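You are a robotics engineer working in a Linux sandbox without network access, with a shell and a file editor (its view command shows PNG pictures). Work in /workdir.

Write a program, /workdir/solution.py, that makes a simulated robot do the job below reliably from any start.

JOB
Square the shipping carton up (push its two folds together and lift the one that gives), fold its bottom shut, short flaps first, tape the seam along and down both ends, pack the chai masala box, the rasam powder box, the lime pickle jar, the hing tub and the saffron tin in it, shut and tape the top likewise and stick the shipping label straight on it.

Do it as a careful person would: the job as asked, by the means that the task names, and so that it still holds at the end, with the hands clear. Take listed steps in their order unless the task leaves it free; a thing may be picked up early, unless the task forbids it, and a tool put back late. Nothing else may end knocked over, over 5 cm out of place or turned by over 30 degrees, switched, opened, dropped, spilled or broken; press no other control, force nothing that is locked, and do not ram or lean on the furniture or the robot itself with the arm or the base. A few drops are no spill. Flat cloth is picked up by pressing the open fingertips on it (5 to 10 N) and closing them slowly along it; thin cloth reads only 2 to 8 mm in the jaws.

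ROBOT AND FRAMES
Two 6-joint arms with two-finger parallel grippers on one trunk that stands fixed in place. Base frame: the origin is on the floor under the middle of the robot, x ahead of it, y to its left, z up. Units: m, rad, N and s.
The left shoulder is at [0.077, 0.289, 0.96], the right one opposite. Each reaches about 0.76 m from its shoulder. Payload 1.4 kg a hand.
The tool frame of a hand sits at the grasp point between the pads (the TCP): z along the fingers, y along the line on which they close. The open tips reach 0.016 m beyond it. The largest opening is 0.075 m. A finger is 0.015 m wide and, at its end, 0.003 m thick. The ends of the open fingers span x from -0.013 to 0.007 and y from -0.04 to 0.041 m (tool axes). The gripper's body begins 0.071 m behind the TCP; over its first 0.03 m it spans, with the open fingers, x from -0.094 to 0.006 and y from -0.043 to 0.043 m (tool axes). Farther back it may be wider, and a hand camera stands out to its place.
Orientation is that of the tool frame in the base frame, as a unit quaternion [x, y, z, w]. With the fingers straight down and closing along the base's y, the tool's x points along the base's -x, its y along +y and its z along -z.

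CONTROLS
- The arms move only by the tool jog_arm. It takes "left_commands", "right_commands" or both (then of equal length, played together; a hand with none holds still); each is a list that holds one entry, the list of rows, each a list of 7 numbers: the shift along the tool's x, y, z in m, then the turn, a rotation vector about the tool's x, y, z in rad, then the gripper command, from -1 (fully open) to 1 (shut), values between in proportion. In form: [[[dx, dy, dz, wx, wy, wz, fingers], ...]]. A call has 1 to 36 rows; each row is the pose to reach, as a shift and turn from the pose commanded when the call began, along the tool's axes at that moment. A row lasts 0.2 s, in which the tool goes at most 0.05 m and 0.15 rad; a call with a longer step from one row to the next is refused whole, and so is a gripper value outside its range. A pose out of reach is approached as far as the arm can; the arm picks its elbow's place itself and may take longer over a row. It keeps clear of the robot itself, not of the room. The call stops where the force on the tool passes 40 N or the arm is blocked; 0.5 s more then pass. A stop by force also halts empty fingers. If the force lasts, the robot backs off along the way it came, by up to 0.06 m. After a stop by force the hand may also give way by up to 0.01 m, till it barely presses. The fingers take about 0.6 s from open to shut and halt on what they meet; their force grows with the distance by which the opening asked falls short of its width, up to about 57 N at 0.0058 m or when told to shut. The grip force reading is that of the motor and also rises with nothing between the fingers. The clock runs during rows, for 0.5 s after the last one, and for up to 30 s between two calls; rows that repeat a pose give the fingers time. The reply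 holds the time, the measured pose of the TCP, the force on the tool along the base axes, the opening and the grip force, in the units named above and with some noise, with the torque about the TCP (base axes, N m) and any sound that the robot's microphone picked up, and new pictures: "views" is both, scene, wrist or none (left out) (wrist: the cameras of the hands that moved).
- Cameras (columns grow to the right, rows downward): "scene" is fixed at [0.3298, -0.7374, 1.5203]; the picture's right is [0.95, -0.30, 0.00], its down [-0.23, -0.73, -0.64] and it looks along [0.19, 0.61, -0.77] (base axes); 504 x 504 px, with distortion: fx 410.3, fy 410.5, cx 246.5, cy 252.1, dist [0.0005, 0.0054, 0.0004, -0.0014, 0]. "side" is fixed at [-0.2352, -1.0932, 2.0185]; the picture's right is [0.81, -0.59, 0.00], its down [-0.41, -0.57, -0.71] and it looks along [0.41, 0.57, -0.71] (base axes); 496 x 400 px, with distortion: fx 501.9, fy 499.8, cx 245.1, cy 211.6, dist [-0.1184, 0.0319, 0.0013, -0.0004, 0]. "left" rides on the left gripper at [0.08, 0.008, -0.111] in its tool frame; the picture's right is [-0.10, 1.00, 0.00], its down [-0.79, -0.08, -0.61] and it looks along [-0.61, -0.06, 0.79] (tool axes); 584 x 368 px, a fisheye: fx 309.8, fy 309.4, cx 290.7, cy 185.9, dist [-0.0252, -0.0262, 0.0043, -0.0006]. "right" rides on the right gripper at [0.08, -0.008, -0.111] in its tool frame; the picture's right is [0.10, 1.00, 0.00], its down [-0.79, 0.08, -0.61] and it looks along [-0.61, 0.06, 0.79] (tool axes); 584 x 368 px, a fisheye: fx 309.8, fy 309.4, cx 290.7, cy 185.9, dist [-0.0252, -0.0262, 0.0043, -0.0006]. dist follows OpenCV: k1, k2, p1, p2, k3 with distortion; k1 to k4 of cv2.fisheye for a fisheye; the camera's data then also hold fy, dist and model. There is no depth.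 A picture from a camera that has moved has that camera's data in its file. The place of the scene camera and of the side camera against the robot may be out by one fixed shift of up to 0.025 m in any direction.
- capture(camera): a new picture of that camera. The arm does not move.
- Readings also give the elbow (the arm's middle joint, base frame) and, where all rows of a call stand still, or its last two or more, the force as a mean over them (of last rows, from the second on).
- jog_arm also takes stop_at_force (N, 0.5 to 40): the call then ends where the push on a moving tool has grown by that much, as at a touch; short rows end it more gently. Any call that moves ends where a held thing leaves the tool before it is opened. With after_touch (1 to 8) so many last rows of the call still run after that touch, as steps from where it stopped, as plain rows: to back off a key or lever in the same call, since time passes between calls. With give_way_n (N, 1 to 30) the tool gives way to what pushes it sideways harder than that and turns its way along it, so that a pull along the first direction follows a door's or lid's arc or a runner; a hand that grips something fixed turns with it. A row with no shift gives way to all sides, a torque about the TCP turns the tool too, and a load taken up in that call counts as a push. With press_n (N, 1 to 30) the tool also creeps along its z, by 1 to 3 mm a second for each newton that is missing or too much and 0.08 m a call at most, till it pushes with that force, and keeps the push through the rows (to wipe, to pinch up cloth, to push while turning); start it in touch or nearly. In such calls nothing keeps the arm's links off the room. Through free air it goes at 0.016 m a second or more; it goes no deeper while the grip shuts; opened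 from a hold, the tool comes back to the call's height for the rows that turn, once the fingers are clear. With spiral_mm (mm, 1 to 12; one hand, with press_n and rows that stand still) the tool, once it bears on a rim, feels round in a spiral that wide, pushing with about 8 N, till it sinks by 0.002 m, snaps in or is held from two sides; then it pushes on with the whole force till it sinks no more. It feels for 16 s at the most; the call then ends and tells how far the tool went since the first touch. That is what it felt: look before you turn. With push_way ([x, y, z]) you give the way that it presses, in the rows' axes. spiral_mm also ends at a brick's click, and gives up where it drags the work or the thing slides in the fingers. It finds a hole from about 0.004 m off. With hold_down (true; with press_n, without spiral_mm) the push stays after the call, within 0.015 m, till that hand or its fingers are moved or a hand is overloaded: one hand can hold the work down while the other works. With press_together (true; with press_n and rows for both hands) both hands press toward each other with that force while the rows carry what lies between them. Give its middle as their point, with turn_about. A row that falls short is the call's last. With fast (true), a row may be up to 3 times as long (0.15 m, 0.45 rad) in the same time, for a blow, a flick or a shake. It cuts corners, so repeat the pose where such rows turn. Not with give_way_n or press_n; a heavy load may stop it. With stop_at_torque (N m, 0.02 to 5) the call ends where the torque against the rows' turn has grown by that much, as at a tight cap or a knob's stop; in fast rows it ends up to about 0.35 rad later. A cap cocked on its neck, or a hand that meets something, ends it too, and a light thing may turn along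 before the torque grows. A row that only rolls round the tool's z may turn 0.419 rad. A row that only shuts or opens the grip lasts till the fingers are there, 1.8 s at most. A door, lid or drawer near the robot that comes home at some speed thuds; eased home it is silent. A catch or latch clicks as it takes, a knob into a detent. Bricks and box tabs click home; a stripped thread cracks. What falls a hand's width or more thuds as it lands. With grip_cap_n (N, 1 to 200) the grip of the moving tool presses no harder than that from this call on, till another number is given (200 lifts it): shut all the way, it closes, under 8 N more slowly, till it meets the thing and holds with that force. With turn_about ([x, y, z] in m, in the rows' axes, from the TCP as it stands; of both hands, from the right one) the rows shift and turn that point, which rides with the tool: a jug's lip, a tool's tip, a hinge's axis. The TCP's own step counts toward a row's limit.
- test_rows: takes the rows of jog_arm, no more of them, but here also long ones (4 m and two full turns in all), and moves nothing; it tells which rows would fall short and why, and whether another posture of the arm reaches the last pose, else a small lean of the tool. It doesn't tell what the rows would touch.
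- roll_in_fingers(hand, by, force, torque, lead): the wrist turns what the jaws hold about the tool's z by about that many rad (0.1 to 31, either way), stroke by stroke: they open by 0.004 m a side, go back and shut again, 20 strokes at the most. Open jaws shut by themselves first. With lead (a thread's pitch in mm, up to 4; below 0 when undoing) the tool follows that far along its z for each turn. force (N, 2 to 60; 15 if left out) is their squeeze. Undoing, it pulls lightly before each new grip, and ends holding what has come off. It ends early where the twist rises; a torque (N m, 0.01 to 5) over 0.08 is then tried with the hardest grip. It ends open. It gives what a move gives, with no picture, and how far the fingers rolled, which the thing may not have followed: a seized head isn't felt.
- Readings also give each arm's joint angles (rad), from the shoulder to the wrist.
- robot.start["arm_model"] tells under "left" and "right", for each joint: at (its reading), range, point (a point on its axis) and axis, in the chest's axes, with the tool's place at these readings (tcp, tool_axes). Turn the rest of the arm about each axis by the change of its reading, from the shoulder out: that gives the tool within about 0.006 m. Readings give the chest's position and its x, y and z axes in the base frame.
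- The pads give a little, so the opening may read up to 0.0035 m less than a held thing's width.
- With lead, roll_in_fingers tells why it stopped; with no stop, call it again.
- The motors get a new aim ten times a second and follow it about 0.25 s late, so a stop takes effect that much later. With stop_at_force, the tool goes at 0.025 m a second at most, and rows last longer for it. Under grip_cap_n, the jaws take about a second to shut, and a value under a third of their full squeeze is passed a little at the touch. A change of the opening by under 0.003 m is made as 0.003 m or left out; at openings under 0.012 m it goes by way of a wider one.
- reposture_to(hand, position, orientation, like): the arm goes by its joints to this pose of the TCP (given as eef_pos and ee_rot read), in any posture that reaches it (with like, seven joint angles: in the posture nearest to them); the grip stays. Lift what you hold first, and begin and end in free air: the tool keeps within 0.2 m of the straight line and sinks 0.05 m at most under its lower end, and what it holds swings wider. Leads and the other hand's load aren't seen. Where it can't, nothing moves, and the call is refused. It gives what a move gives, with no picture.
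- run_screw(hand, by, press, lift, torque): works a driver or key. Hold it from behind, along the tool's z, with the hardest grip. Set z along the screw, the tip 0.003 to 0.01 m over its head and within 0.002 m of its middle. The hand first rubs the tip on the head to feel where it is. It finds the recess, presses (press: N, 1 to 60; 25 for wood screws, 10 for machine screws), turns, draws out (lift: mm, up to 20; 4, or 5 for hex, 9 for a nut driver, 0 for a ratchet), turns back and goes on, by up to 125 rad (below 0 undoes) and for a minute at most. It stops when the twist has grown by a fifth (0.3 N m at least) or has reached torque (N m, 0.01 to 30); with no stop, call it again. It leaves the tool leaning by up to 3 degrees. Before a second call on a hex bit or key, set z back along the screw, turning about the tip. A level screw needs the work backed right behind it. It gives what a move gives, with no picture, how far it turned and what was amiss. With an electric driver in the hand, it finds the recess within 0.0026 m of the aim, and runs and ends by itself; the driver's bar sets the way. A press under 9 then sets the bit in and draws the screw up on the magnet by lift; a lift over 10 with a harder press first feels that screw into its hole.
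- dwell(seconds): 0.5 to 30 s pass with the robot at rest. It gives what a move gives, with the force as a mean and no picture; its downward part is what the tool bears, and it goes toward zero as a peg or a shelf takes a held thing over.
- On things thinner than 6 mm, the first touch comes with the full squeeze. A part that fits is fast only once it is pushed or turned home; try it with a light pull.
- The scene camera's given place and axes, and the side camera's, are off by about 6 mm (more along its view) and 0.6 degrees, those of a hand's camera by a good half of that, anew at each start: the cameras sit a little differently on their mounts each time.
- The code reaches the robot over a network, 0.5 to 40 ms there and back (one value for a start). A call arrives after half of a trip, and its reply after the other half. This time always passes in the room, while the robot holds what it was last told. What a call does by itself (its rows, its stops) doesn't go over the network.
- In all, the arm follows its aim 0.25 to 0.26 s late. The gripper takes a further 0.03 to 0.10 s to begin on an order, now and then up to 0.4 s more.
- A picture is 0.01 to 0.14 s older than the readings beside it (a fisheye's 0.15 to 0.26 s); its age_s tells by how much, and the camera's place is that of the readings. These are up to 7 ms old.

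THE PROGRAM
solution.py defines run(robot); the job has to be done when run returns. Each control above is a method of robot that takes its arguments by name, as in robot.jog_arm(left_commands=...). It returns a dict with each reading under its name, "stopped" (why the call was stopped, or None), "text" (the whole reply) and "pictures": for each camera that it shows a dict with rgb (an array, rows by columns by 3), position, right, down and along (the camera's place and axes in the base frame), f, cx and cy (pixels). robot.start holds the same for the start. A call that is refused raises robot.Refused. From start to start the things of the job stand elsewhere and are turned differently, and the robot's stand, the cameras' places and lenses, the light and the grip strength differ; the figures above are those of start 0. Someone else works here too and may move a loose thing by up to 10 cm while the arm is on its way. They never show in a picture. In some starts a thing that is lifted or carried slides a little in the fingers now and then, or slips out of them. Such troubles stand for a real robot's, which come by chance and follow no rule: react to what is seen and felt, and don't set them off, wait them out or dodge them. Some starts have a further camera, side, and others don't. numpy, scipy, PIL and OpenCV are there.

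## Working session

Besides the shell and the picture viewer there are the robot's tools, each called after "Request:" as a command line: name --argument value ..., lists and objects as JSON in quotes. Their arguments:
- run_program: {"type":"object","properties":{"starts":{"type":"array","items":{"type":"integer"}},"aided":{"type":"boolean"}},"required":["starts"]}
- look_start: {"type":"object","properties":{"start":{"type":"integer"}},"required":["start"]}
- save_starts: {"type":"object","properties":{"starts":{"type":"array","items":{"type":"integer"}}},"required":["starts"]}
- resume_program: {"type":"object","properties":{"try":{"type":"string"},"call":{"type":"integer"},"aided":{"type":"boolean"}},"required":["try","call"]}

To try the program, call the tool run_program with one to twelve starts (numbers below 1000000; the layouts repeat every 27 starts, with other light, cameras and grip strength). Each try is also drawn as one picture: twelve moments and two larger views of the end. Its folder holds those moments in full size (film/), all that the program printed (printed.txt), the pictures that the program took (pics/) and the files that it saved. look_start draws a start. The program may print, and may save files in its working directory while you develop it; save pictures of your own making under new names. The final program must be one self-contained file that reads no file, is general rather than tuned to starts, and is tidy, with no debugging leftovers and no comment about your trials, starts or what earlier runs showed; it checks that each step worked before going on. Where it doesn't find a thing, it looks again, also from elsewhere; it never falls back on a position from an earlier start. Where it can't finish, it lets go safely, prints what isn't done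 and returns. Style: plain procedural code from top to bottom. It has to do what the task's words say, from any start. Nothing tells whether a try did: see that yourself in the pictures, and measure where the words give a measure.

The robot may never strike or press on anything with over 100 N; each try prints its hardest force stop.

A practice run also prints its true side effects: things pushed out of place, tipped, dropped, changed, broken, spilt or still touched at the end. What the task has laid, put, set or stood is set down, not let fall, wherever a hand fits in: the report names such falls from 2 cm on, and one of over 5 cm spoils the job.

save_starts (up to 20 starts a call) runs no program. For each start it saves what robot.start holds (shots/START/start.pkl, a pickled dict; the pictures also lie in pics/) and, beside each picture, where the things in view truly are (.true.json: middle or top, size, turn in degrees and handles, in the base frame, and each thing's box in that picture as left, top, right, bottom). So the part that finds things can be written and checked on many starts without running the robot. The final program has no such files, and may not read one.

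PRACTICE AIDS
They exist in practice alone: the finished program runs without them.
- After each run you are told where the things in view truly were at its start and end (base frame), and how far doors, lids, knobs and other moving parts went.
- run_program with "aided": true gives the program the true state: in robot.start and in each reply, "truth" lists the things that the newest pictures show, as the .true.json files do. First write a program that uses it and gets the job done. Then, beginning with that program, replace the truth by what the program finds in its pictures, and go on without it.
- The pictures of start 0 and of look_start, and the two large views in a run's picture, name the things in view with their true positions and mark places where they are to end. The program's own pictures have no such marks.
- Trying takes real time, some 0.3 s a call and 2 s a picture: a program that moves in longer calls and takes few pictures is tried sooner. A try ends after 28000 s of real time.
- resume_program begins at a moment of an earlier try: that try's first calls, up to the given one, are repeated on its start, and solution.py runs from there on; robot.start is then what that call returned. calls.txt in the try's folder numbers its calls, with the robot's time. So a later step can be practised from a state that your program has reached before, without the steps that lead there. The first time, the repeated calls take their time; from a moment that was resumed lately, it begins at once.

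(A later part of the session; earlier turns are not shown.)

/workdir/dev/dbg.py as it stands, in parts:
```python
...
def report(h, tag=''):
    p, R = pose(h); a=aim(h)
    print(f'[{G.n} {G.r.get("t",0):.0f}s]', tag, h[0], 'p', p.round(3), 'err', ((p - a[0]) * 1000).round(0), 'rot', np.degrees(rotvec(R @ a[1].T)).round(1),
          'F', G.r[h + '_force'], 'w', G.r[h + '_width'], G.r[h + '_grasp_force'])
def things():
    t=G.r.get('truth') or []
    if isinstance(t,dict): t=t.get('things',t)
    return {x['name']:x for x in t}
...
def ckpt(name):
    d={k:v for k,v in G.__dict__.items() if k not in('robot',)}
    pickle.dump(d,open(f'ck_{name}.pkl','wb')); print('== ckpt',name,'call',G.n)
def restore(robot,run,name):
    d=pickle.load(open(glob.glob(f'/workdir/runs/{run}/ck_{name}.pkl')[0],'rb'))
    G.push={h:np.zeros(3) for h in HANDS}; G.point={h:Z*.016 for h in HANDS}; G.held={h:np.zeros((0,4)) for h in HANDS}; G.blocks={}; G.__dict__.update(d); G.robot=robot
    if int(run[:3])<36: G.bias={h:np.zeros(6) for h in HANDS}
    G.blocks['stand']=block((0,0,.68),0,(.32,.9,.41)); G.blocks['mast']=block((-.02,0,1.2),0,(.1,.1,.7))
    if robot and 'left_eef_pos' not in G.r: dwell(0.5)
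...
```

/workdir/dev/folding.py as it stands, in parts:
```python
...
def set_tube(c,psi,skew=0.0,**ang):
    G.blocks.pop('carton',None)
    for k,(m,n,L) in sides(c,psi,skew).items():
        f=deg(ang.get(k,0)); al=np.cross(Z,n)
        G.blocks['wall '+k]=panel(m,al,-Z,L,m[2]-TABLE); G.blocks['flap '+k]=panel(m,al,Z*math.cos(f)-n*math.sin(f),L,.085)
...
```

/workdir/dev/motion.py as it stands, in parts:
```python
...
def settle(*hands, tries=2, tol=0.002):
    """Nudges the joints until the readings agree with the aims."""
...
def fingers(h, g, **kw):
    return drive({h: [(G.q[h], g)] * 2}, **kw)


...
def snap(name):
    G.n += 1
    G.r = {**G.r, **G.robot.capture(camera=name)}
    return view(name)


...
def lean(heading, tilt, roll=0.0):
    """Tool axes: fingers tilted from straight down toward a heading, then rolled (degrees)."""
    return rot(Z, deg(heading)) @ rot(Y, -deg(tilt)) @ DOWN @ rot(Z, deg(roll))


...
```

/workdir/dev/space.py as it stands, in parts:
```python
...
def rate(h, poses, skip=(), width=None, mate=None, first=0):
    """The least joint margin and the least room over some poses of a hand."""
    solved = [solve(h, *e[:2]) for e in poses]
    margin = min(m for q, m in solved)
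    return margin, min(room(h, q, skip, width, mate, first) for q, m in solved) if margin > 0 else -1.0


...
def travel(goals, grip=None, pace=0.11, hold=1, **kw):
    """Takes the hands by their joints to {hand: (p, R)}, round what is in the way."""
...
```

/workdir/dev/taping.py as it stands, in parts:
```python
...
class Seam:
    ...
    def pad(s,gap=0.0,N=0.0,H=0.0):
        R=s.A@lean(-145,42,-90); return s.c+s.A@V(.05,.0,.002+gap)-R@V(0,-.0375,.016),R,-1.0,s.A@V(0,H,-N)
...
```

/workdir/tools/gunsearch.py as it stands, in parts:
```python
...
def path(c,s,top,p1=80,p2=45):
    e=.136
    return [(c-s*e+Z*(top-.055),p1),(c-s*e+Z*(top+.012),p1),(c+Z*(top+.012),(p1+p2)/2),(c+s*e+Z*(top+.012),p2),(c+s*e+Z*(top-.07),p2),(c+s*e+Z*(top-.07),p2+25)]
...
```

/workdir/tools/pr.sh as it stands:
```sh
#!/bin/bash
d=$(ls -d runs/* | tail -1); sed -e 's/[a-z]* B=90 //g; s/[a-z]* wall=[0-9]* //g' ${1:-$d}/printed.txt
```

View /workdir/v/a.png

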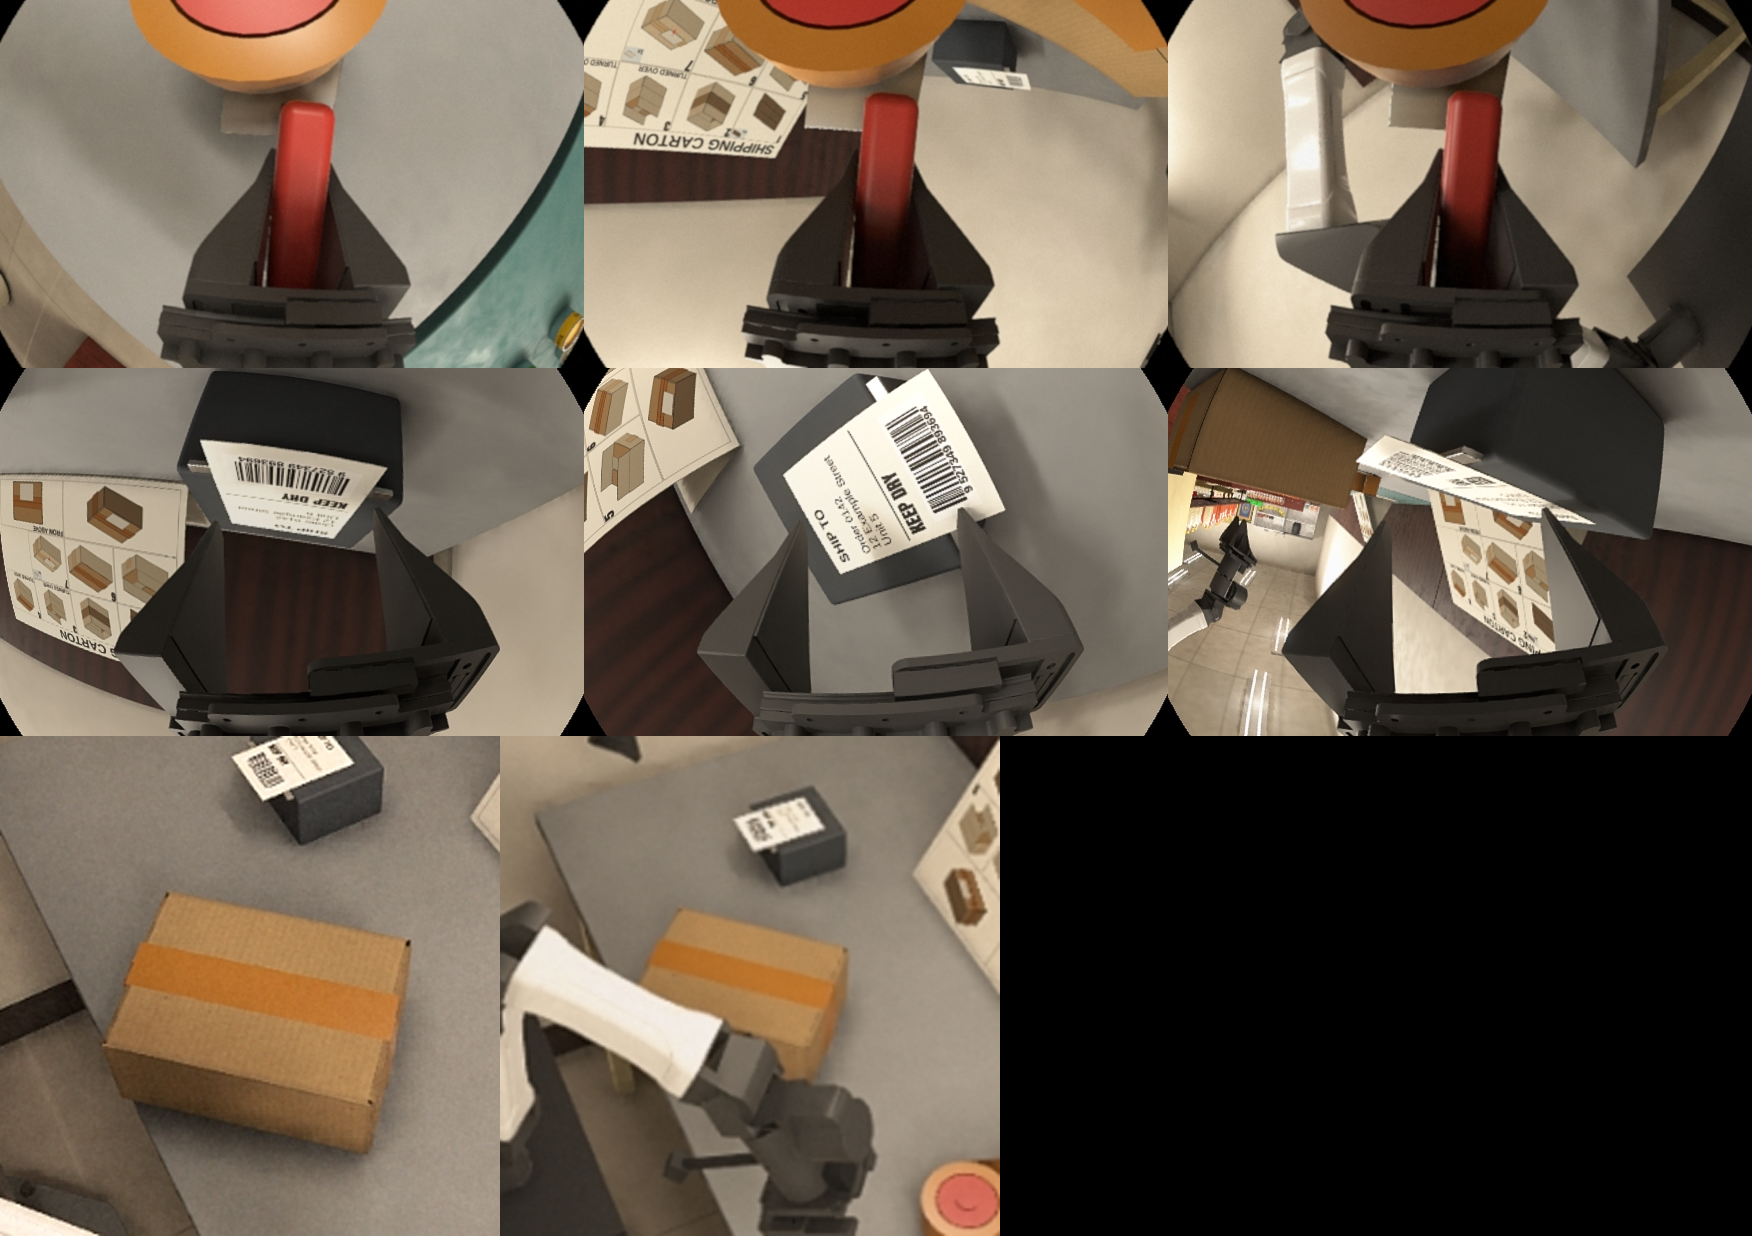

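```bash
cd /workdir; cat > tools/s1.py <<'EOF'
import sys; sys.path.insert(0, '/workdir/dev'); sys.path.insert(0,'/workdir/tools')
from packing import *
import json,glob
restore(None,'074_start5','ttaped'); c,psi=G.box; G.blocks={'table':G.blocks['table'],'stand':G.blocks['stand']}
seen=set()
for s in range(27):
    L=None
    for f in glob.glob(f'/workdir/shots/{s}/pics/*.true.json'):
        d=json.load(open(f)); d=d.get('things',d) if isinstance(d,dict) else d
        for t in d:
            if t['name']=='shipping label': L=t
    if not L: print(s,'none'); continue
    hd=L['yaw']+90; d=rot(Z,deg(hd))@X; P=V(*L['centre'])-d*.037
    out=[]
    for h in HANDS:
      for roll in (90,-90):
        ok=[t for t in range(50,100,2) if rate(h,[tip(P,lean(hd,t,roll)),tip(P-d*.04,lean(hd,t,roll))])[0]>.1]
        out.append((h[0],roll,(ok[0],ok[-1]) if ok else None))
    print(s,P.round(2),hd,out)
A=rot(Z,psi)
for roll in (90,-90):
  for u in (.04,.07,.1):
    print(roll,u,[t for t in range(50,100,2) if rate('left',[tip(c+A@V(0,u,.006),lean(math.degrees(psi)-90,t,roll))])[0]>.1][-1:])
EOF
python tools/s1.py
```

```text
0 [0.62 0.09 0.82] 0.0 [('l', 90, (50, 88)), ('l', -90, (50, 82)), ('r', 90, (68, 94)), ('r', -90, (58, 98))]
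1 [0.56 0.06 0.82] -9.0 [('l', 90, (50, 82)), ('l', -90, (50, 78)), ('r', 90, (78, 90)), ('r', -90, (50, 98))]
2 [0.65 0.09 0.82] 25.0 [('l', 90, (52, 98)), ('l', -90, (78, 92)), ('r', 90, (50, 98)), ('r', -90, (50, 98))]
3 [0.54 0.1  0.82] -20.0 [('l', 90, (50, 74)), ('l', -90, (50, 72)), ('r', 90, (88, 92)), ('r', -90, None)]
4 [0.56 0.2  0.82] 25.0 [('l', 90, (50, 86)), ('l', -90, (72, 80)), ('r', 90, (50, 96)), ('r', -90, (52, 98))]
5 [0.57 0.14 0.82] 0.0 [('l', 90, (50, 80)), ('l', -90, (50, 74)), ('r', 90, (74, 94)), ('r', -90, (64, 94))]
6 [0.64 0.13 0.82] 2.0 [('l', 90, (50, 88)), ('l', -90, (50, 82)), ('r', 90, (66, 98)), ('r', -90, None)]
7 [0.59 0.03 0.82] 26.0 [('l', 90, (56, 96)), ('l', -90, (84, 90)), ('r', 90, (50, 84)), ('r', -90, (50, 86))]
8 [0.55 0.18 0.82] -27.0 [('l', 90, (50, 72)), ('l', -90, (50, 76)), ('r', 90, None), ('r', -90, None)]
9 [0.59 0.07 0.82] 28.0 [('l', 90, (50, 94)), ('l', -90, (82, 90)), ('r', 90, (50, 86)), ('r', -90, (50, 88))]
10 [0.49 0.05 0.82] 12.0 [('l', 90, (50, 88)), ('l', -90, (78, 82)), ('r', 90, (56, 78)), ('r', -90, (50, 84))]
11 [0.53 0.04 0.82] 21.0 [('l', 90, (50, 92)), ('l', -90, (84, 88)), ('r', 90, (50, 78)), ('r', -90, (50, 82))]
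12 [0.62 0.14 0.82] 15.0 [('l', 90, (50, 90)), ('l', -90, (64, 84)), ('r', 90, (50, 98)), ('r', -90, (56, 98))]
13 [0.61 0.14 0.82] 8.0 [('l', 90, (50, 86)), ('l', -90, (50, 80)), ('r', 90, (60, 98)), ('r', -90, (62, 94))]
14 [0.66 0.15 0.82] -20.0 [('l', 90, (50, 84)), ('l', -90, (50, 86)), ('r', 90, None), ('r', -90, None)]
15 [0.67 0.06 0.82] 7.0 [('l', 90, (50, 98)), ('l', -90, (54, 92)), ('r', 90, (50, 98)), ('r', -90, (56, 98))]
16 [0.52 0.09 0.82] 0.0 [('l', 90, (50, 80)), ('l', -90, (50, 74)), ('r', 90, (76, 88)), ('r', -90, (50, 94))]
17 [0.62 0.1  0.82] -20.0 [('l', 90, (50, 82)), ('l', -90, (50, 82)), ('r', 90, (84, 98)), ('r', -90, None)]
18 [0.62 0.09 0.82] 0.0 [('l', 90, (50, 88)), ('l', -90, (50, 82)), ('r', 90, (68, 94)), ('r', -90, (58, 98))]
19 [0.67 0.06 0.82] 36.0 [('l', 90, None), ('l', -90, (86, 96)), ('r', 90, (50, 98)), ('r', -90, (50, 98))]
20 [0.54 0.14 0.82] 11.0 [('l', 90, (50, 82)), ('l', -90, (62, 76)), ('r', 90, (64, 90)), ('r', -90, (50, 98))]
21 [0.61 0.14 0.82] -3.0 [('l', 90, (50, 84)), ('l', -90, (50, 78)), ('r', 90, (74, 98)), ('r', -90, None)]
22 [0.64 0.11 0.82] -22.0 [('l', 90, (50, 82)), ('l', -90, (50, 84)), ('r', 90, (84, 90)), ('r', -90, None)]
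23 [0.59 0.05 0.82] -1.0 [('l', 90, (50, 88)), ('l', -90, (50, 82)), ('r', 90, (68, 88)), ('r', -90, (50, 98))]
24 [0.45 0.16 0.82] 4.0 [('l', 90, (50, 74)), ('l', -90, (50, 66)), ('r', 90, (80, 90)), ('r', -90, (50, 96))]
25 [ 0.67 -0.03  0.82] 19.0 [('l', 90, None), ('l', -90, (78, 98)), ('r', 90, (50, 88)), ('r', -90, (50, 90))]
26 [0.64 0.1  0.82] -19.0 [('l', 90, (50, 84)), ('l', -90, (50, 84)), ('r', 90, (82, 96)), ('r', -90, None)]
90 0.04 [82]
90 0.07 [80]
90 0.1 [76]
-90 0.04 [80]
-90 0.07 [78]
-90 0.1 [74]
```

```bash
cd /workdir; cat > solution.py <<'EOF'
import sys; sys.path.insert(0, '/workdir/dev')
from packing import *
def lab(tag):
    T=things(); t=T.get('shipping label'); print('  ',tag,t and {k:t[k] for k in t if k not in('name','box')},[ (n,T[n]['centre']) for n in T if 'feeder' in n or ('label' in n and n!='shipping label')])
def run(robot):
    restore(robot,'074_start5','ttaped'); c,psi=G.box; A=rot(Z,psi); h='left'; set_tube(c,psi,0,left=90,right=90,far=90,near=90)
    L=V(.603,.14,.815); P=L-X*.037; R=lean(0,78,90)
    travel({h:tip(P-X*.05+Z*.004,R)},grip=.35); settle(h); snap('left')
    go({h:[tip(P,R)]},step=.008); settle(h); snap('left'); lab('at')
    fingers(h,1.0,views='both'); report(h,'pinch'); lab('pinch'); ckpt('pinched')
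    go({h:[tip(P-X*.02+Z*.012,R)]},step=.005,views='both'); report(h,'up1'); lab('up1')
    go({h:[tip(P-X*.06+Z*.04,R)]},step=.008,views='both'); report(h,'up2'); lab('up2')
    go({h:[tip(P-X*.1+Z*.09,R)]},step=.015,views='both'); report(h,'up3'); lab('up3'); snap('side')
    R=lean(math.degrees(psi)-90,76,90); Q=c+A@V(0,.06,.05)
    travel({h:tip(Q,R)},views='both'); report(h,'over'); lab('over'); snap('side'); ckpt('lover')
EOF
cat > tools/m.py <<'EOF'
#!/usr/bin/env python
# m.py cols spec... ; spec = glob[:x0,y0,x1,y1][:scale]  (last run, or RUN)
import sys,glob,os,cv2,numpy as np
d=sorted(glob.glob('/workdir/runs/'+os.environ.get('RUN','')+'*'))[-1]
if os.path.exists('/workdir/v/a.png'): os.remove('/workdir/v/a.png')
ims=[]
for s in sys.argv[2:]:
    g,*o=s.split(':'); sc=1; box=None
    for e in o:
        if ',' in e: box=list(map(int,e.split(',')))
        else: sc=float(e)
    for f in sorted(glob.glob(g if g[0]=='/' else f'{d}/pics/{g}.png')):
        im=cv2.imread(f)
        if box: im=im[box[1]:box[3],box[0]:box[2]]
        im=cv2.resize(im,None,fx=sc,fy=sc,interpolation=cv2.INTER_CUBIC if sc>1 else cv2.INTER_AREA)
        cv2.putText(im,os.path.basename(f)[:-4],(2,12),0,.4,(0,255,255),1); ims.append(im)
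n=int(sys.argv[1]); rows=[]
for i in range(0,len(ims),n):
    H=max(m.shape[0] for m in ims[i:i+n]); rows.append(np.hstack([np.pad(m,((0,H-m.shape[0]),(0,0),(0,0))) for m in ims[i:i+n]]))
W=max(r.shape[1] for r in rows); a=np.vstack([np.pad(r,((0,0),(0,W-r.shape[1]),(0,0))) for r in rows])
cv2.imwrite('/workdir/v/a.png',a); print(len(ims),a.shape)
EOF
chmod +x tools/m.py
```

```text
(no output)
```

Request:
resume_program --try "074_start5" --call 372 --aided true

```text
start 5: the program ran to its end; ended at 808 s after 12 calls; force stops 0; side effects: order label is still touched; picture: runs/075_start5/film.png
truly, at the start (base frame, m): shipping carton middle [0.478, -0.105, 0.742], turned -90.0 degrees; chai masala box middle [0.479, 0.19, 0.777], turned -68.0 degrees; shipping carton inside top [0.433, -0.105, 0.828], turned -90.0 degrees; rasam powder box middle [0.333, 0.112, 0.777], turned 81.0 degrees; lime pickle jar middle [0.588, 0.282, 0.775], turned -138.0 degrees; hing tub middle [0.658, 0.027, 0.771], turned -71.0 degrees; saffron tin middle [0.469, 0.352, 0.758], turned 96.0 degrees; shipping label middle [0.603, 0.14, 0.815], turned -90.0 degrees; shipping carton left bottom flap middle [0.388, -0.07, 0.749], turned to 0.0 degrees (shut 90.0, open 0.0); shipping carton front bottom flap middle [0.384, -0.105, 0.742], turned to 0.0 degrees (shut 90.0, open 0.0); shipping carton left wall middle [0.478, -0.07, 0.749], turned to 2.0 degrees (shut 90.0, open 0.0); shipping carton back bottom flap middle [0.384, -0.275, 0.752], turned to 0.0 degrees (shut 90.0, open 0.0); shipping carton right bottom flap middle [0.388, -0.31, 0.745], turned to -0.0 degrees (shut 90.0, open 0.0); shipping carton back wall middle [0.478, -0.275,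 0.752], turned to 178.0 degrees (shut 90.0, open 0.0); label feeder middle [0.629, 0.14, 0.777], turned -90.0 degrees; shipping carton left top flap middle [0.568, -0.07, 0.749], turned to 0.0 degrees (shut 90.0, open 0.0)
truly, at the end (base frame, m): shipping carton middle [0.486, -0.067, 0.792], turned -43.0 degrees; shipping label middle [0.404, -0.114, 0.87], turned -133.0 degrees; shipping carton left top flap middle [0.37, -0.077, 0.839], turned to 90.0 degrees (shut 90.0, open 0.0); shipping carton back top flap middle [0.398, -0.163, 0.843], turned to 90.2 degrees (shut 90.0, open 0.0); shipping carton front top flap middle [0.457, -0.099, 0.843], turned to 90.2 degrees (shut 90.0, open 0.0); shipping carton left wall middle [0.339, -0.048, 0.792], turned to 89.4 degrees (shut 90.0, open 0.0); shipping carton back wall middle [0.368, -0.195, 0.792], turned to 90.6 degrees (shut 90.0, open 0.0); shipping carton right top flap middle [0.484, -0.185, 0.839], turned to 90.0 degrees (shut 90.0, open 0.0); shipping carton right wall middle [0.516, -0.215, 0.792], turned to 89.4 degrees (shut 90.0, open 0.0); red tape gun middle [0.528, -0.562, 0.769], turned 44.0 degrees; label feeder middle [0.629, 0.14, 0.777], turned -90.0 degrees
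truly, parts that move: shipping carton left bottom flap turns from 90 (shut) to 0 (open) degrees: 0 at the start, 0 to 89.7 on the way, 89.7 at the end; shipping carton front bottom flap turns from 90 (shut) to 0 (open) degrees: 0 at the start, 0 to 90 on the way, 90 at the end; shipping carton left wall turns from 90 (shut) to 0 (open) degrees: 2 at the start, 2 to 89.4 on the way, 89.4 at the end; shipping carton back bottom flap turns from 90 (shut) to 0 (open) degrees: 0 at the start, 0 to 90 on the way, 90 at the end; shipping carton right bottom flap turns from 90 (shut) to 0 (open) degrees: -0 at the start, -0 to -0 on the way, -0 at the end; shipping carton back wall turns from 90 (shut) to 0 (open) degrees: 178 at the start, 90.6 to 178 on the way, 90.6 at the end; shipping carton left top flap turns from 90 (shut) to 0 (open) degrees: 0 at the start, 0 to 90 on the way, 90 at the end; shipping carton back top flap turns from 90 (shut) to 0 (open) degrees: 90.2 at the start, 90.1 to 90.3 on the way, 90.2 at the end
   at {'centre': [0.603, 0.14, 0.815], 'size': [0.076, 0.114, 0.0], 'yaw': -90.0, 'tilt': 0, 'foot_top_z': [0.814, 0.816]} [('label feeder', [0.629, 0.14, 0.777])]
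[378 800s] pinch l p [0.551 0.141 0.818] err [ 0.  1. -1.] rot [ 0.1 -0.2 -0.3] F [0.1, -0.3, 3.3] w 0.0003 59.2
   pinch {'centre': [0.603, 0.14, 0.819], 'size': [0.076, 0.114, 0.0], 'yaw': -90.0, 'tilt': 2, 'foot_top_z': [0.815, 0.824]} [('label feeder', [0.629, 0.14, 0.777])]
== ckpt pinched call 378
[379 802s] up1 l p [0.529 0.142 0.83 ] err [-1.  2. -0.] rot [-0.2 -0.2  0.2] F [2.5, -1.8, -4.0] w 0.0003 59.0
   up1 {'centre': [0.581, 0.142, 0.826], 'size': [0.076, 0.114, 0.0], 'yaw': -89.0, 'tilt': 12, 'foot_top_z': [0.815, 0.837]} [('label feeder', [0.629, 0.14, 0.777])]
[380 804s] up2 l p [0.491 0.14  0.86 ] err [ 1. -0.  2.] rot [-0.8 -0.7  0.2] F [2.7, -1.2, -3.4] w 0.0003 58.8
   up2 {'centre': [0.539, 0.139, 0.845], 'size': [0.076, 0.114, 0.0], 'yaw': -90.0, 'tilt': 26, 'foot_top_z': [0.824, 0.866]} [('label feeder', [0.629, 0.14, 0.777])]
[381 806s] up3 l p [0.451 0.142 0.909] err [1. 2. 1.] rot [-0.8 -0.6  0.1] F [2.8, -1.4, -3.4] w 0.0003 59.4
   up3 {'centre': [0.498, 0.141, 0.892], 'size': [0.076, 0.114, 0.0], 'yaw': -90.0, 'tilt': 26, 'foot_top_z': [0.871, 0.914]} [('label feeder', [0.629, 0.14, 0.777])]
[383 808s] over l p [ 0.371 -0.078  0.895] err [-1.  2. -2.] rot [ 0.5 -0.  -0.2] F [-1.8, 4.5, 3.1] w 0.0003 59.2
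   over {'centre': [0.404, -0.114, 0.87], 'size': [0.076, 0.114, 0.0], 'yaw': -133.0, 'tilt': 30, 'foot_top_z': [0.845, 0.896]} [('label feeder', [0.629, 0.14, 0.777])]
== ckpt lover call 384
```

```bash
cd /workdir; tools/m.py 4 '*left:.6' '*scene:80,80,330,300:1.4' '*side:130,100,300,260:2'
```

```text
15 (1157, 1400, 3)
```

View /workdir/v/a.png

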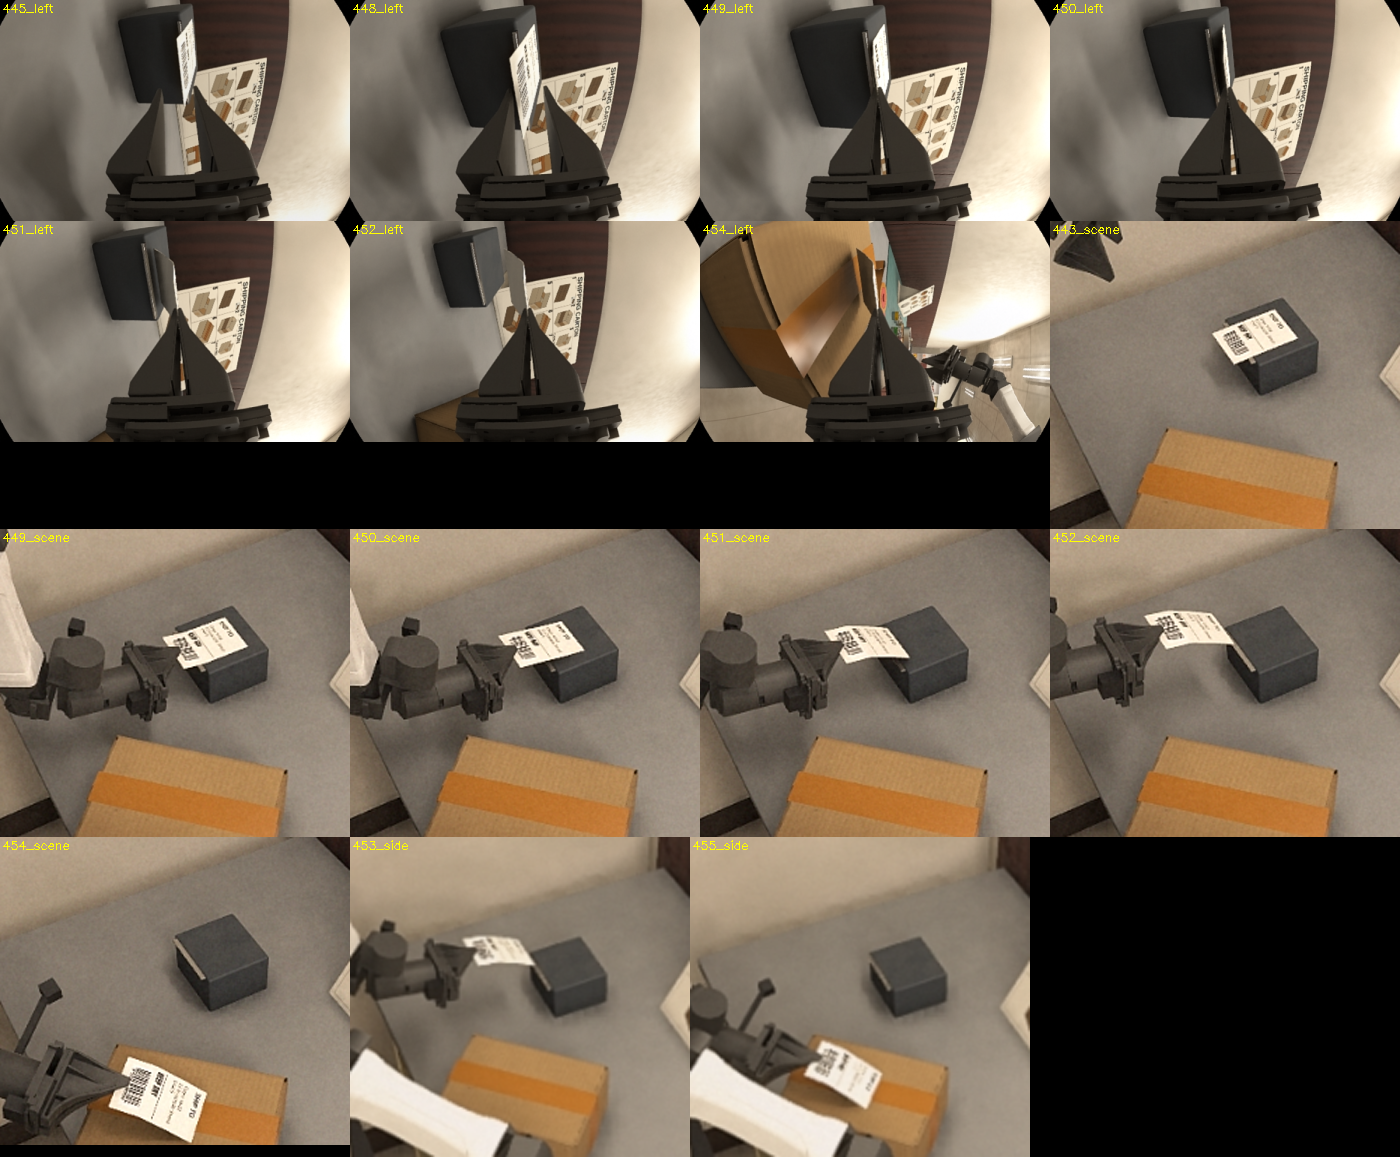

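```bash
cd /workdir; RUN=074 tools/m.py 2 '432_left:0,100,200,300:3.5' '439_scene:310,130,504,340:3.4'
```

```text
2 (714, 1360, 3)
```

View /workdir/v/a.png

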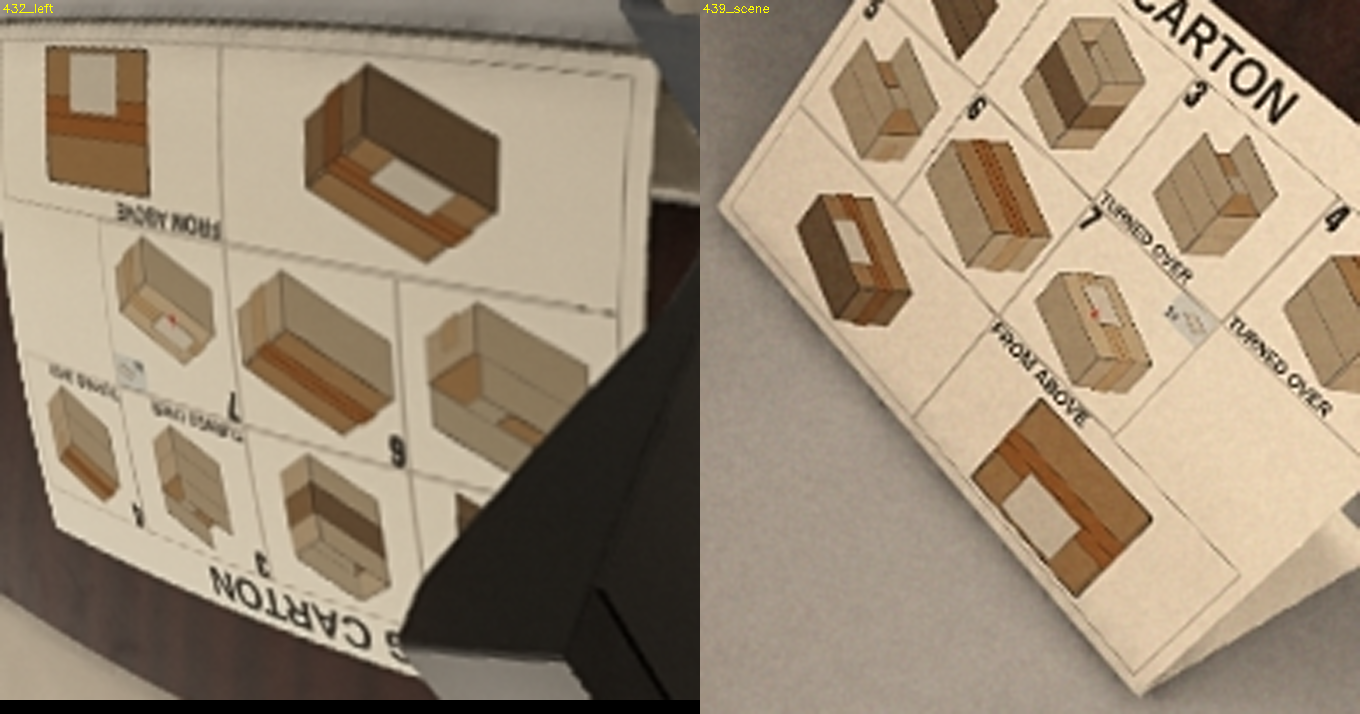

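```bash
cd /workdir; cat > solution.py <<'EOF'
import sys; sys.path.insert(0, '/workdir/dev')
from packing import *
def lab(tag):
    T=things(); t=T.get('shipping label')
    if t: c,psi=G.box; print('  ',tag,(rot(Z,psi).T@(V(*t['centre'])-c)*1000).round(0),'yaw',round(t['yaw']-math.degrees(psi)+180,1),'tilt',t['tilt'],t['foot_top_z'],T.get('shipping carton',{}).get('centre'))
def run(robot):
    restore(robot,'075_start5','lover'); c,psi=G.box; A=rot(Z,psi); h='left'; hd=math.degrees(psi)
    v=.042
    at=lambda u,z,t=72,g=1.0: tip(c+A@V(v,u,z),lean(hd-90,t,90),g)
    pr=lambda u,z,F=0,dv=0: (*tip(c+A@V(v+dv,u,z),lean(hd-10,25,-80)),1.0,-Z*F)
    print(rate('right',[pr(-.04,.002),pr(.045,.002)],first=22))
    def step(W,tag,s=.008,views='both'): go(W,step=s,views=views); lab(tag); [report(k) for k in W]
    step({h:[at(.05,.09,76),at(.02,.085,76)]},'hover',.015); settle(h)
    step({h:[at(.02,.055,76)]},'touch')
    step({h:[at(.028,.04,76),at(.035,.022,74)]},'mid')
    step({h:[at(.037,.01)]},'flat')
    travel({'right':pr(-.04,.05)},grip=1.0); settle('right')
    step({'right':[pr(-.04,.002),pr(-.04,.002,8),pr(-.04,.002,8)]},'press'); ckpt('lpress')
    step({h:[at(.037,.012,g=.75)]*3},'open')
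    step({h:[at(.055,.014,g=.75)]},'back1',.005)
    step({h:[at(.08,.018,g=.75)]},'back2',.005)
    step({h:[at(.14,.04,g=.75)]},'back3',.015)
    step({'right':[pr(-.04,.002,6),pr(.0,.002,6)]},'wipe',views='scene')
    step({'right':[pr(.047,.002,6)]},'wipe',views='scene')
    step({'right':[pr(.047,.002),pr(.047,.06)]},'off',views='scene'); ckpt('label')
EOF
```

```text
(no output)
```

Request:
resume_program --try "075_start5" --call 384 --aided true

```text
start 5: the program ran to its end; ended at 839 s after 17 calls; force stops 0; side effects: none; picture: runs/076_start5/film.png
truly, at the start (base frame, m): shipping carton middle [0.478, -0.105, 0.742], turned -90.0 degrees; chai masala box middle [0.479, 0.19, 0.777], turned -68.0 degrees; shipping carton inside top [0.433, -0.105, 0.828], turned -90.0 degrees; rasam powder box middle [0.333, 0.112, 0.777], turned 81.0 degrees; lime pickle jar middle [0.588, 0.282, 0.775], turned -138.0 degrees; hing tub middle [0.658, 0.027, 0.771], turned -71.0 degrees; saffron tin middle [0.469, 0.352, 0.758], turned 96.0 degrees; shipping label middle [0.603, 0.14, 0.815], turned -90.0 degrees; shipping carton left bottom flap middle [0.388, -0.07, 0.749], turned to 0.0 degrees (shut 90.0, open 0.0); shipping carton front bottom flap middle [0.384, -0.105, 0.742], turned to 0.0 degrees (shut 90.0, open 0.0); shipping carton left wall middle [0.478, -0.07, 0.749], turned to 2.0 degrees (shut 90.0, open 0.0); shipping carton back bottom flap middle [0.384, -0.275, 0.752], turned to 0.0 degrees (shut 90.0, open 0.0); shipping carton right bottom flap middle [0.388, -0.31, 0.745], turned to -0.0 degrees (shut 90.0, open 0.0); shipping carton back wall middle [0.478, -0.275, 0.752], turned to 178.0 degrees (shut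 90.0, open 0.0); label feeder middle [0.629, 0.14, 0.777], turned -90.0 degrees; shipping carton left top flap middle [0.568, -0.07, 0.749], turned to 0.0 degrees (shut 90.0, open 0.0)
truly, at the end (base frame, m): shipping carton middle [0.467, -0.049, 0.792], turned -41.0 degrees; shipping label middle [0.434, -0.089, 0.846], turned -131.0 degrees; shipping carton front top flap middle [0.438, -0.082, 0.843], turned to 90.2 degrees (shut 90.0, open 0.0); shipping carton left top flap middle [0.351, -0.063, 0.839], turned to 89.9 degrees (shut 90.0, open 0.0); shipping carton back top flap middle [0.382, -0.148, 0.843], turned to 90.0 degrees (shut 90.0, open 0.0); shipping carton left wall middle [0.318, -0.035, 0.792], turned to 89.4 degrees (shut 90.0, open 0.0); shipping carton right top flap middle [0.469, -0.167, 0.839], turned to 89.9 degrees (shut 90.0, open 0.0); shipping carton left bottom flap middle [0.351, -0.063, 0.745], turned to 89.7 degrees (shut 90.0, open 0.0); shipping carton back wall middle [0.353, -0.181, 0.792], turned to 90.6 degrees (shut 90.0, open 0.0); shipping carton right wall middle [0.501, -0.196, 0.792], turned to 89.4 degrees (shut 90.0, open 0.0); label feeder middle [0.629, 0.14, 0.777], turned -90.0 degrees
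truly, parts that move: shipping carton left bottom flap turns from 90 (shut) to 0 (open) degrees: 0 at the start, 0 to 89.7 on the way, 89.7 at the end; shipping carton front bottom flap turns from 90 (shut) to 0 (open) degrees: 0 at the start, 0 to 90 on the way, 90 at the end; shipping carton left wall turns from 90 (shut) to 0 (open) degrees: 2 at the start, 2 to 89.4 on the way, 89.4 at the end; shipping carton back bottom flap turns from 90 (shut) to 0 (open) degrees: 0 at the start, 0 to 0 on the way, 0 at the end; shipping carton right bottom flap turns from 90 (shut) to 0 (open) degrees: -0 at the start, -0 to -0 on the way, -0 at the end; shipping carton back wall turns from 90 (shut) to 0 (open) degrees: 178 at the start, 90.6 to 178 on the way, 90.6 at the end; shipping carton left top flap turns from 90 (shut) to 0 (open) degrees: 0 at the start, 0 to 90 on the way, 89.9 at the end; shipping carton front top flap turns from 90 (shut) to 0 (open) degrees: 90.2 at the start, 90.2 to 90.2 on the way, 90.2 at the end
(np.float64(0.4904730760401106), np.float64(0.06627513571752498))
   hover [ 39. -11.  62.] yaw 0.3 tilt 31 [0.878, 0.931] [0.486, -0.067, 0.792]
[385 810s]  l p [ 0.43  -0.075  0.93 ] err [-0.  2. -2.] rot [ 0.3 -0.1  0. ] F [-2.8, 3.3, 1.7] w 0.0003 58.7
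   touch [ 34. -12.  32.] yaw -0.7 tilt 32 [0.848, 0.902] [0.486, -0.067, 0.792]
[388 813s]  l p [ 0.43  -0.078  0.9  ] err [-1. -1. -2.] rot [ 0.3 -0.1 -0.4] F [0.3, -0.5, 2.5] w 0.0003 59.3
   mid [35. -3. 15.] yaw 0.3 tilt 15 [0.845, 0.872] [0.486, -0.067, 0.792]
[389 815s]  l p [ 0.418 -0.068  0.871] err [-1. -1.  1.] rot [-0.3 -0.3 -0.2] F [2.2, -0.7, 3.4] w 0.0003 59.2
   flat [36.  0.  9.] yaw 0.3 tilt 1 [0.845, 0.859] [0.486, -0.067, 0.792]
[390 816s]  l p [ 0.416 -0.065  0.858] err [-2. -0. -0.] rot [-0.3  0.2 -0.1] F [-0.9, 1.8, 2.6] w 0.0003 58.9
   press [35. -0.  8.] yaw 0.3 tilt 0 [0.845, 0.857] [0.486, -0.067, 0.792]
[394 827s]  r p [ 0.478 -0.132  0.862] err [-2.  1.  2.] rot [0.3 0.  0.4] F [-0.2, 0.3, 12.7] w 0.0 45.1
== ckpt lpress call 394
   open [36.  0.  5.] yaw 0.3 tilt 0 [0.845, 0.852] [0.486, -0.067, 0.792]
[395 828s]  l p [ 0.416 -0.065  0.855] err [-2.  0. -5.] rot [-0.1  1.   0.2] F [0.5, -0.3, -5.3] w 0.01 0.0
   back1 [35.  1.  4.] yaw 0.3 tilt 0 [0.845, 0.848] [0.486, -0.067, 0.792]
[396 830s]  l p [ 0.407 -0.051  0.862] err [ 1.  2. -0.] rot [-0.7  0.3  0.7] F [2.9, -2.4, -3.5] w 0.01 0.1
   back2 [35.  1.  4.] yaw 0.3 tilt 0 [0.845, 0.848] [0.486, -0.067, 0.792]
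[397 831s]  l p [ 0.389 -0.034  0.866] err [2. 1. 0.] rot [-0.7  0.1  0.6] F [2.3, -2.4, -4.2] w 0.01 0.1
   back3 [35.  1.  4.] yaw 0.3 tilt 0 [0.845, 0.848] [0.486, -0.067, 0.792]
[398 833s]  l p [0.346 0.005 0.892] err [ 2. -0.  4.] rot [-0.9 -0.5  0.3] F [2.1, -2.5, -3.1] w 0.01 0.1
   wipe [35.  7.  3.] yaw 1.3 tilt 0 [0.845, 0.847] [0.48, -0.063, 0.792]
[399 834s]  r p [ 0.46  -0.117  0.862] err [  9. -12.   2.] rot [-1.8 -2.2 -1.7] F [6.8, 0.2, 3.1] w 0.0 45.2
   wipe [35. 24.  3.] yaw 2.3 tilt 0 [0.845, 0.847] [0.467, -0.05, 0.792]
[400 836s]  r p [ 0.428 -0.086  0.862] err [ 11. -13.   2.] rot [-2.  -2.2 -1.8] F [6.1, -0.8, 4.7] w 0.0 45.0
   off [35. 24.  3.] yaw 2.3 tilt 0 [0.845, 0.847] [0.467, -0.049, 0.792]
[401 839s]  r p [ 0.42  -0.077  0.917] err [ 3. -5. -1.] rot [-0.7 -1.  -1.1] F [0.1, -0.3, -3.7] w 0.0 45.1
== ckpt label call 401
```

```bash
cd /workdir; tools/pr.sh | head -12; tools/m.py 5 '*left:170,0,410,230:1.1' '*scene:120,170,300,330:1.5'
```

```text
(np.float64(0.4904730760401106), np.float64(0.06627513571752498))
   hover [ 39. -11.  62.] yaw 0.3 tilt 31 [0.878, 0.931] [0.486, -0.067, 0.792]
[385 810s]  l p [ 0.43  -0.075  0.93 ] err [-0.  2. -2.] rot [ 0.3 -0.1  0. ] F [-2.8, 3.3, 1.7] w 0.0003 58.7
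   touch [ 34. -12.  32.] yaw -0.7 tilt 32 [0.848, 0.902] [0.486, -0.067, 0.792]
[388 813s]  l p [ 0.43  -0.078  0.9  ] err [-1. -1. -2.] rot [ 0.3 -0.1 -0.4] F [0.3, -0.5, 2.5] w 0.0003 59.3
   mid [35. -3. 15.] yaw 0.3 tilt 15 [0.845, 0.872] [0.486, -0.067, 0.792]
[389 815s]  l p [ 0.418 -0.068  0.871] err [-1. -1.  1.] rot [-0.3 -0.3 -0.2] F [2.2, -0.7, 3.4] w 0.0003 59.2
   flat [36.  0.  9.] yaw 0.3 tilt 1 [0.845, 0.859] [0.486, -0.067, 0.792]
[390 816s]  l p [ 0.416 -0.065  0.858] err [-2. -0. -0.] rot [-0.3  0.2 -0.1] F [-0.9, 1.8, 2.6] w 0.0003 58.9
   press [35. -0.  8.] yaw 0.3 tilt 0 [0.845, 0.857] [0.486, -0.067, 0.792]
[394 827s]  r p [ 0.478 -0.132  0.862] err [-2.  1.  2.] rot [0.3 0.  0.4] F [-0.2, 0.3, 12.7] w 0.0 45.1
== ckpt lpress call 394
20 (986, 1350, 3)
```

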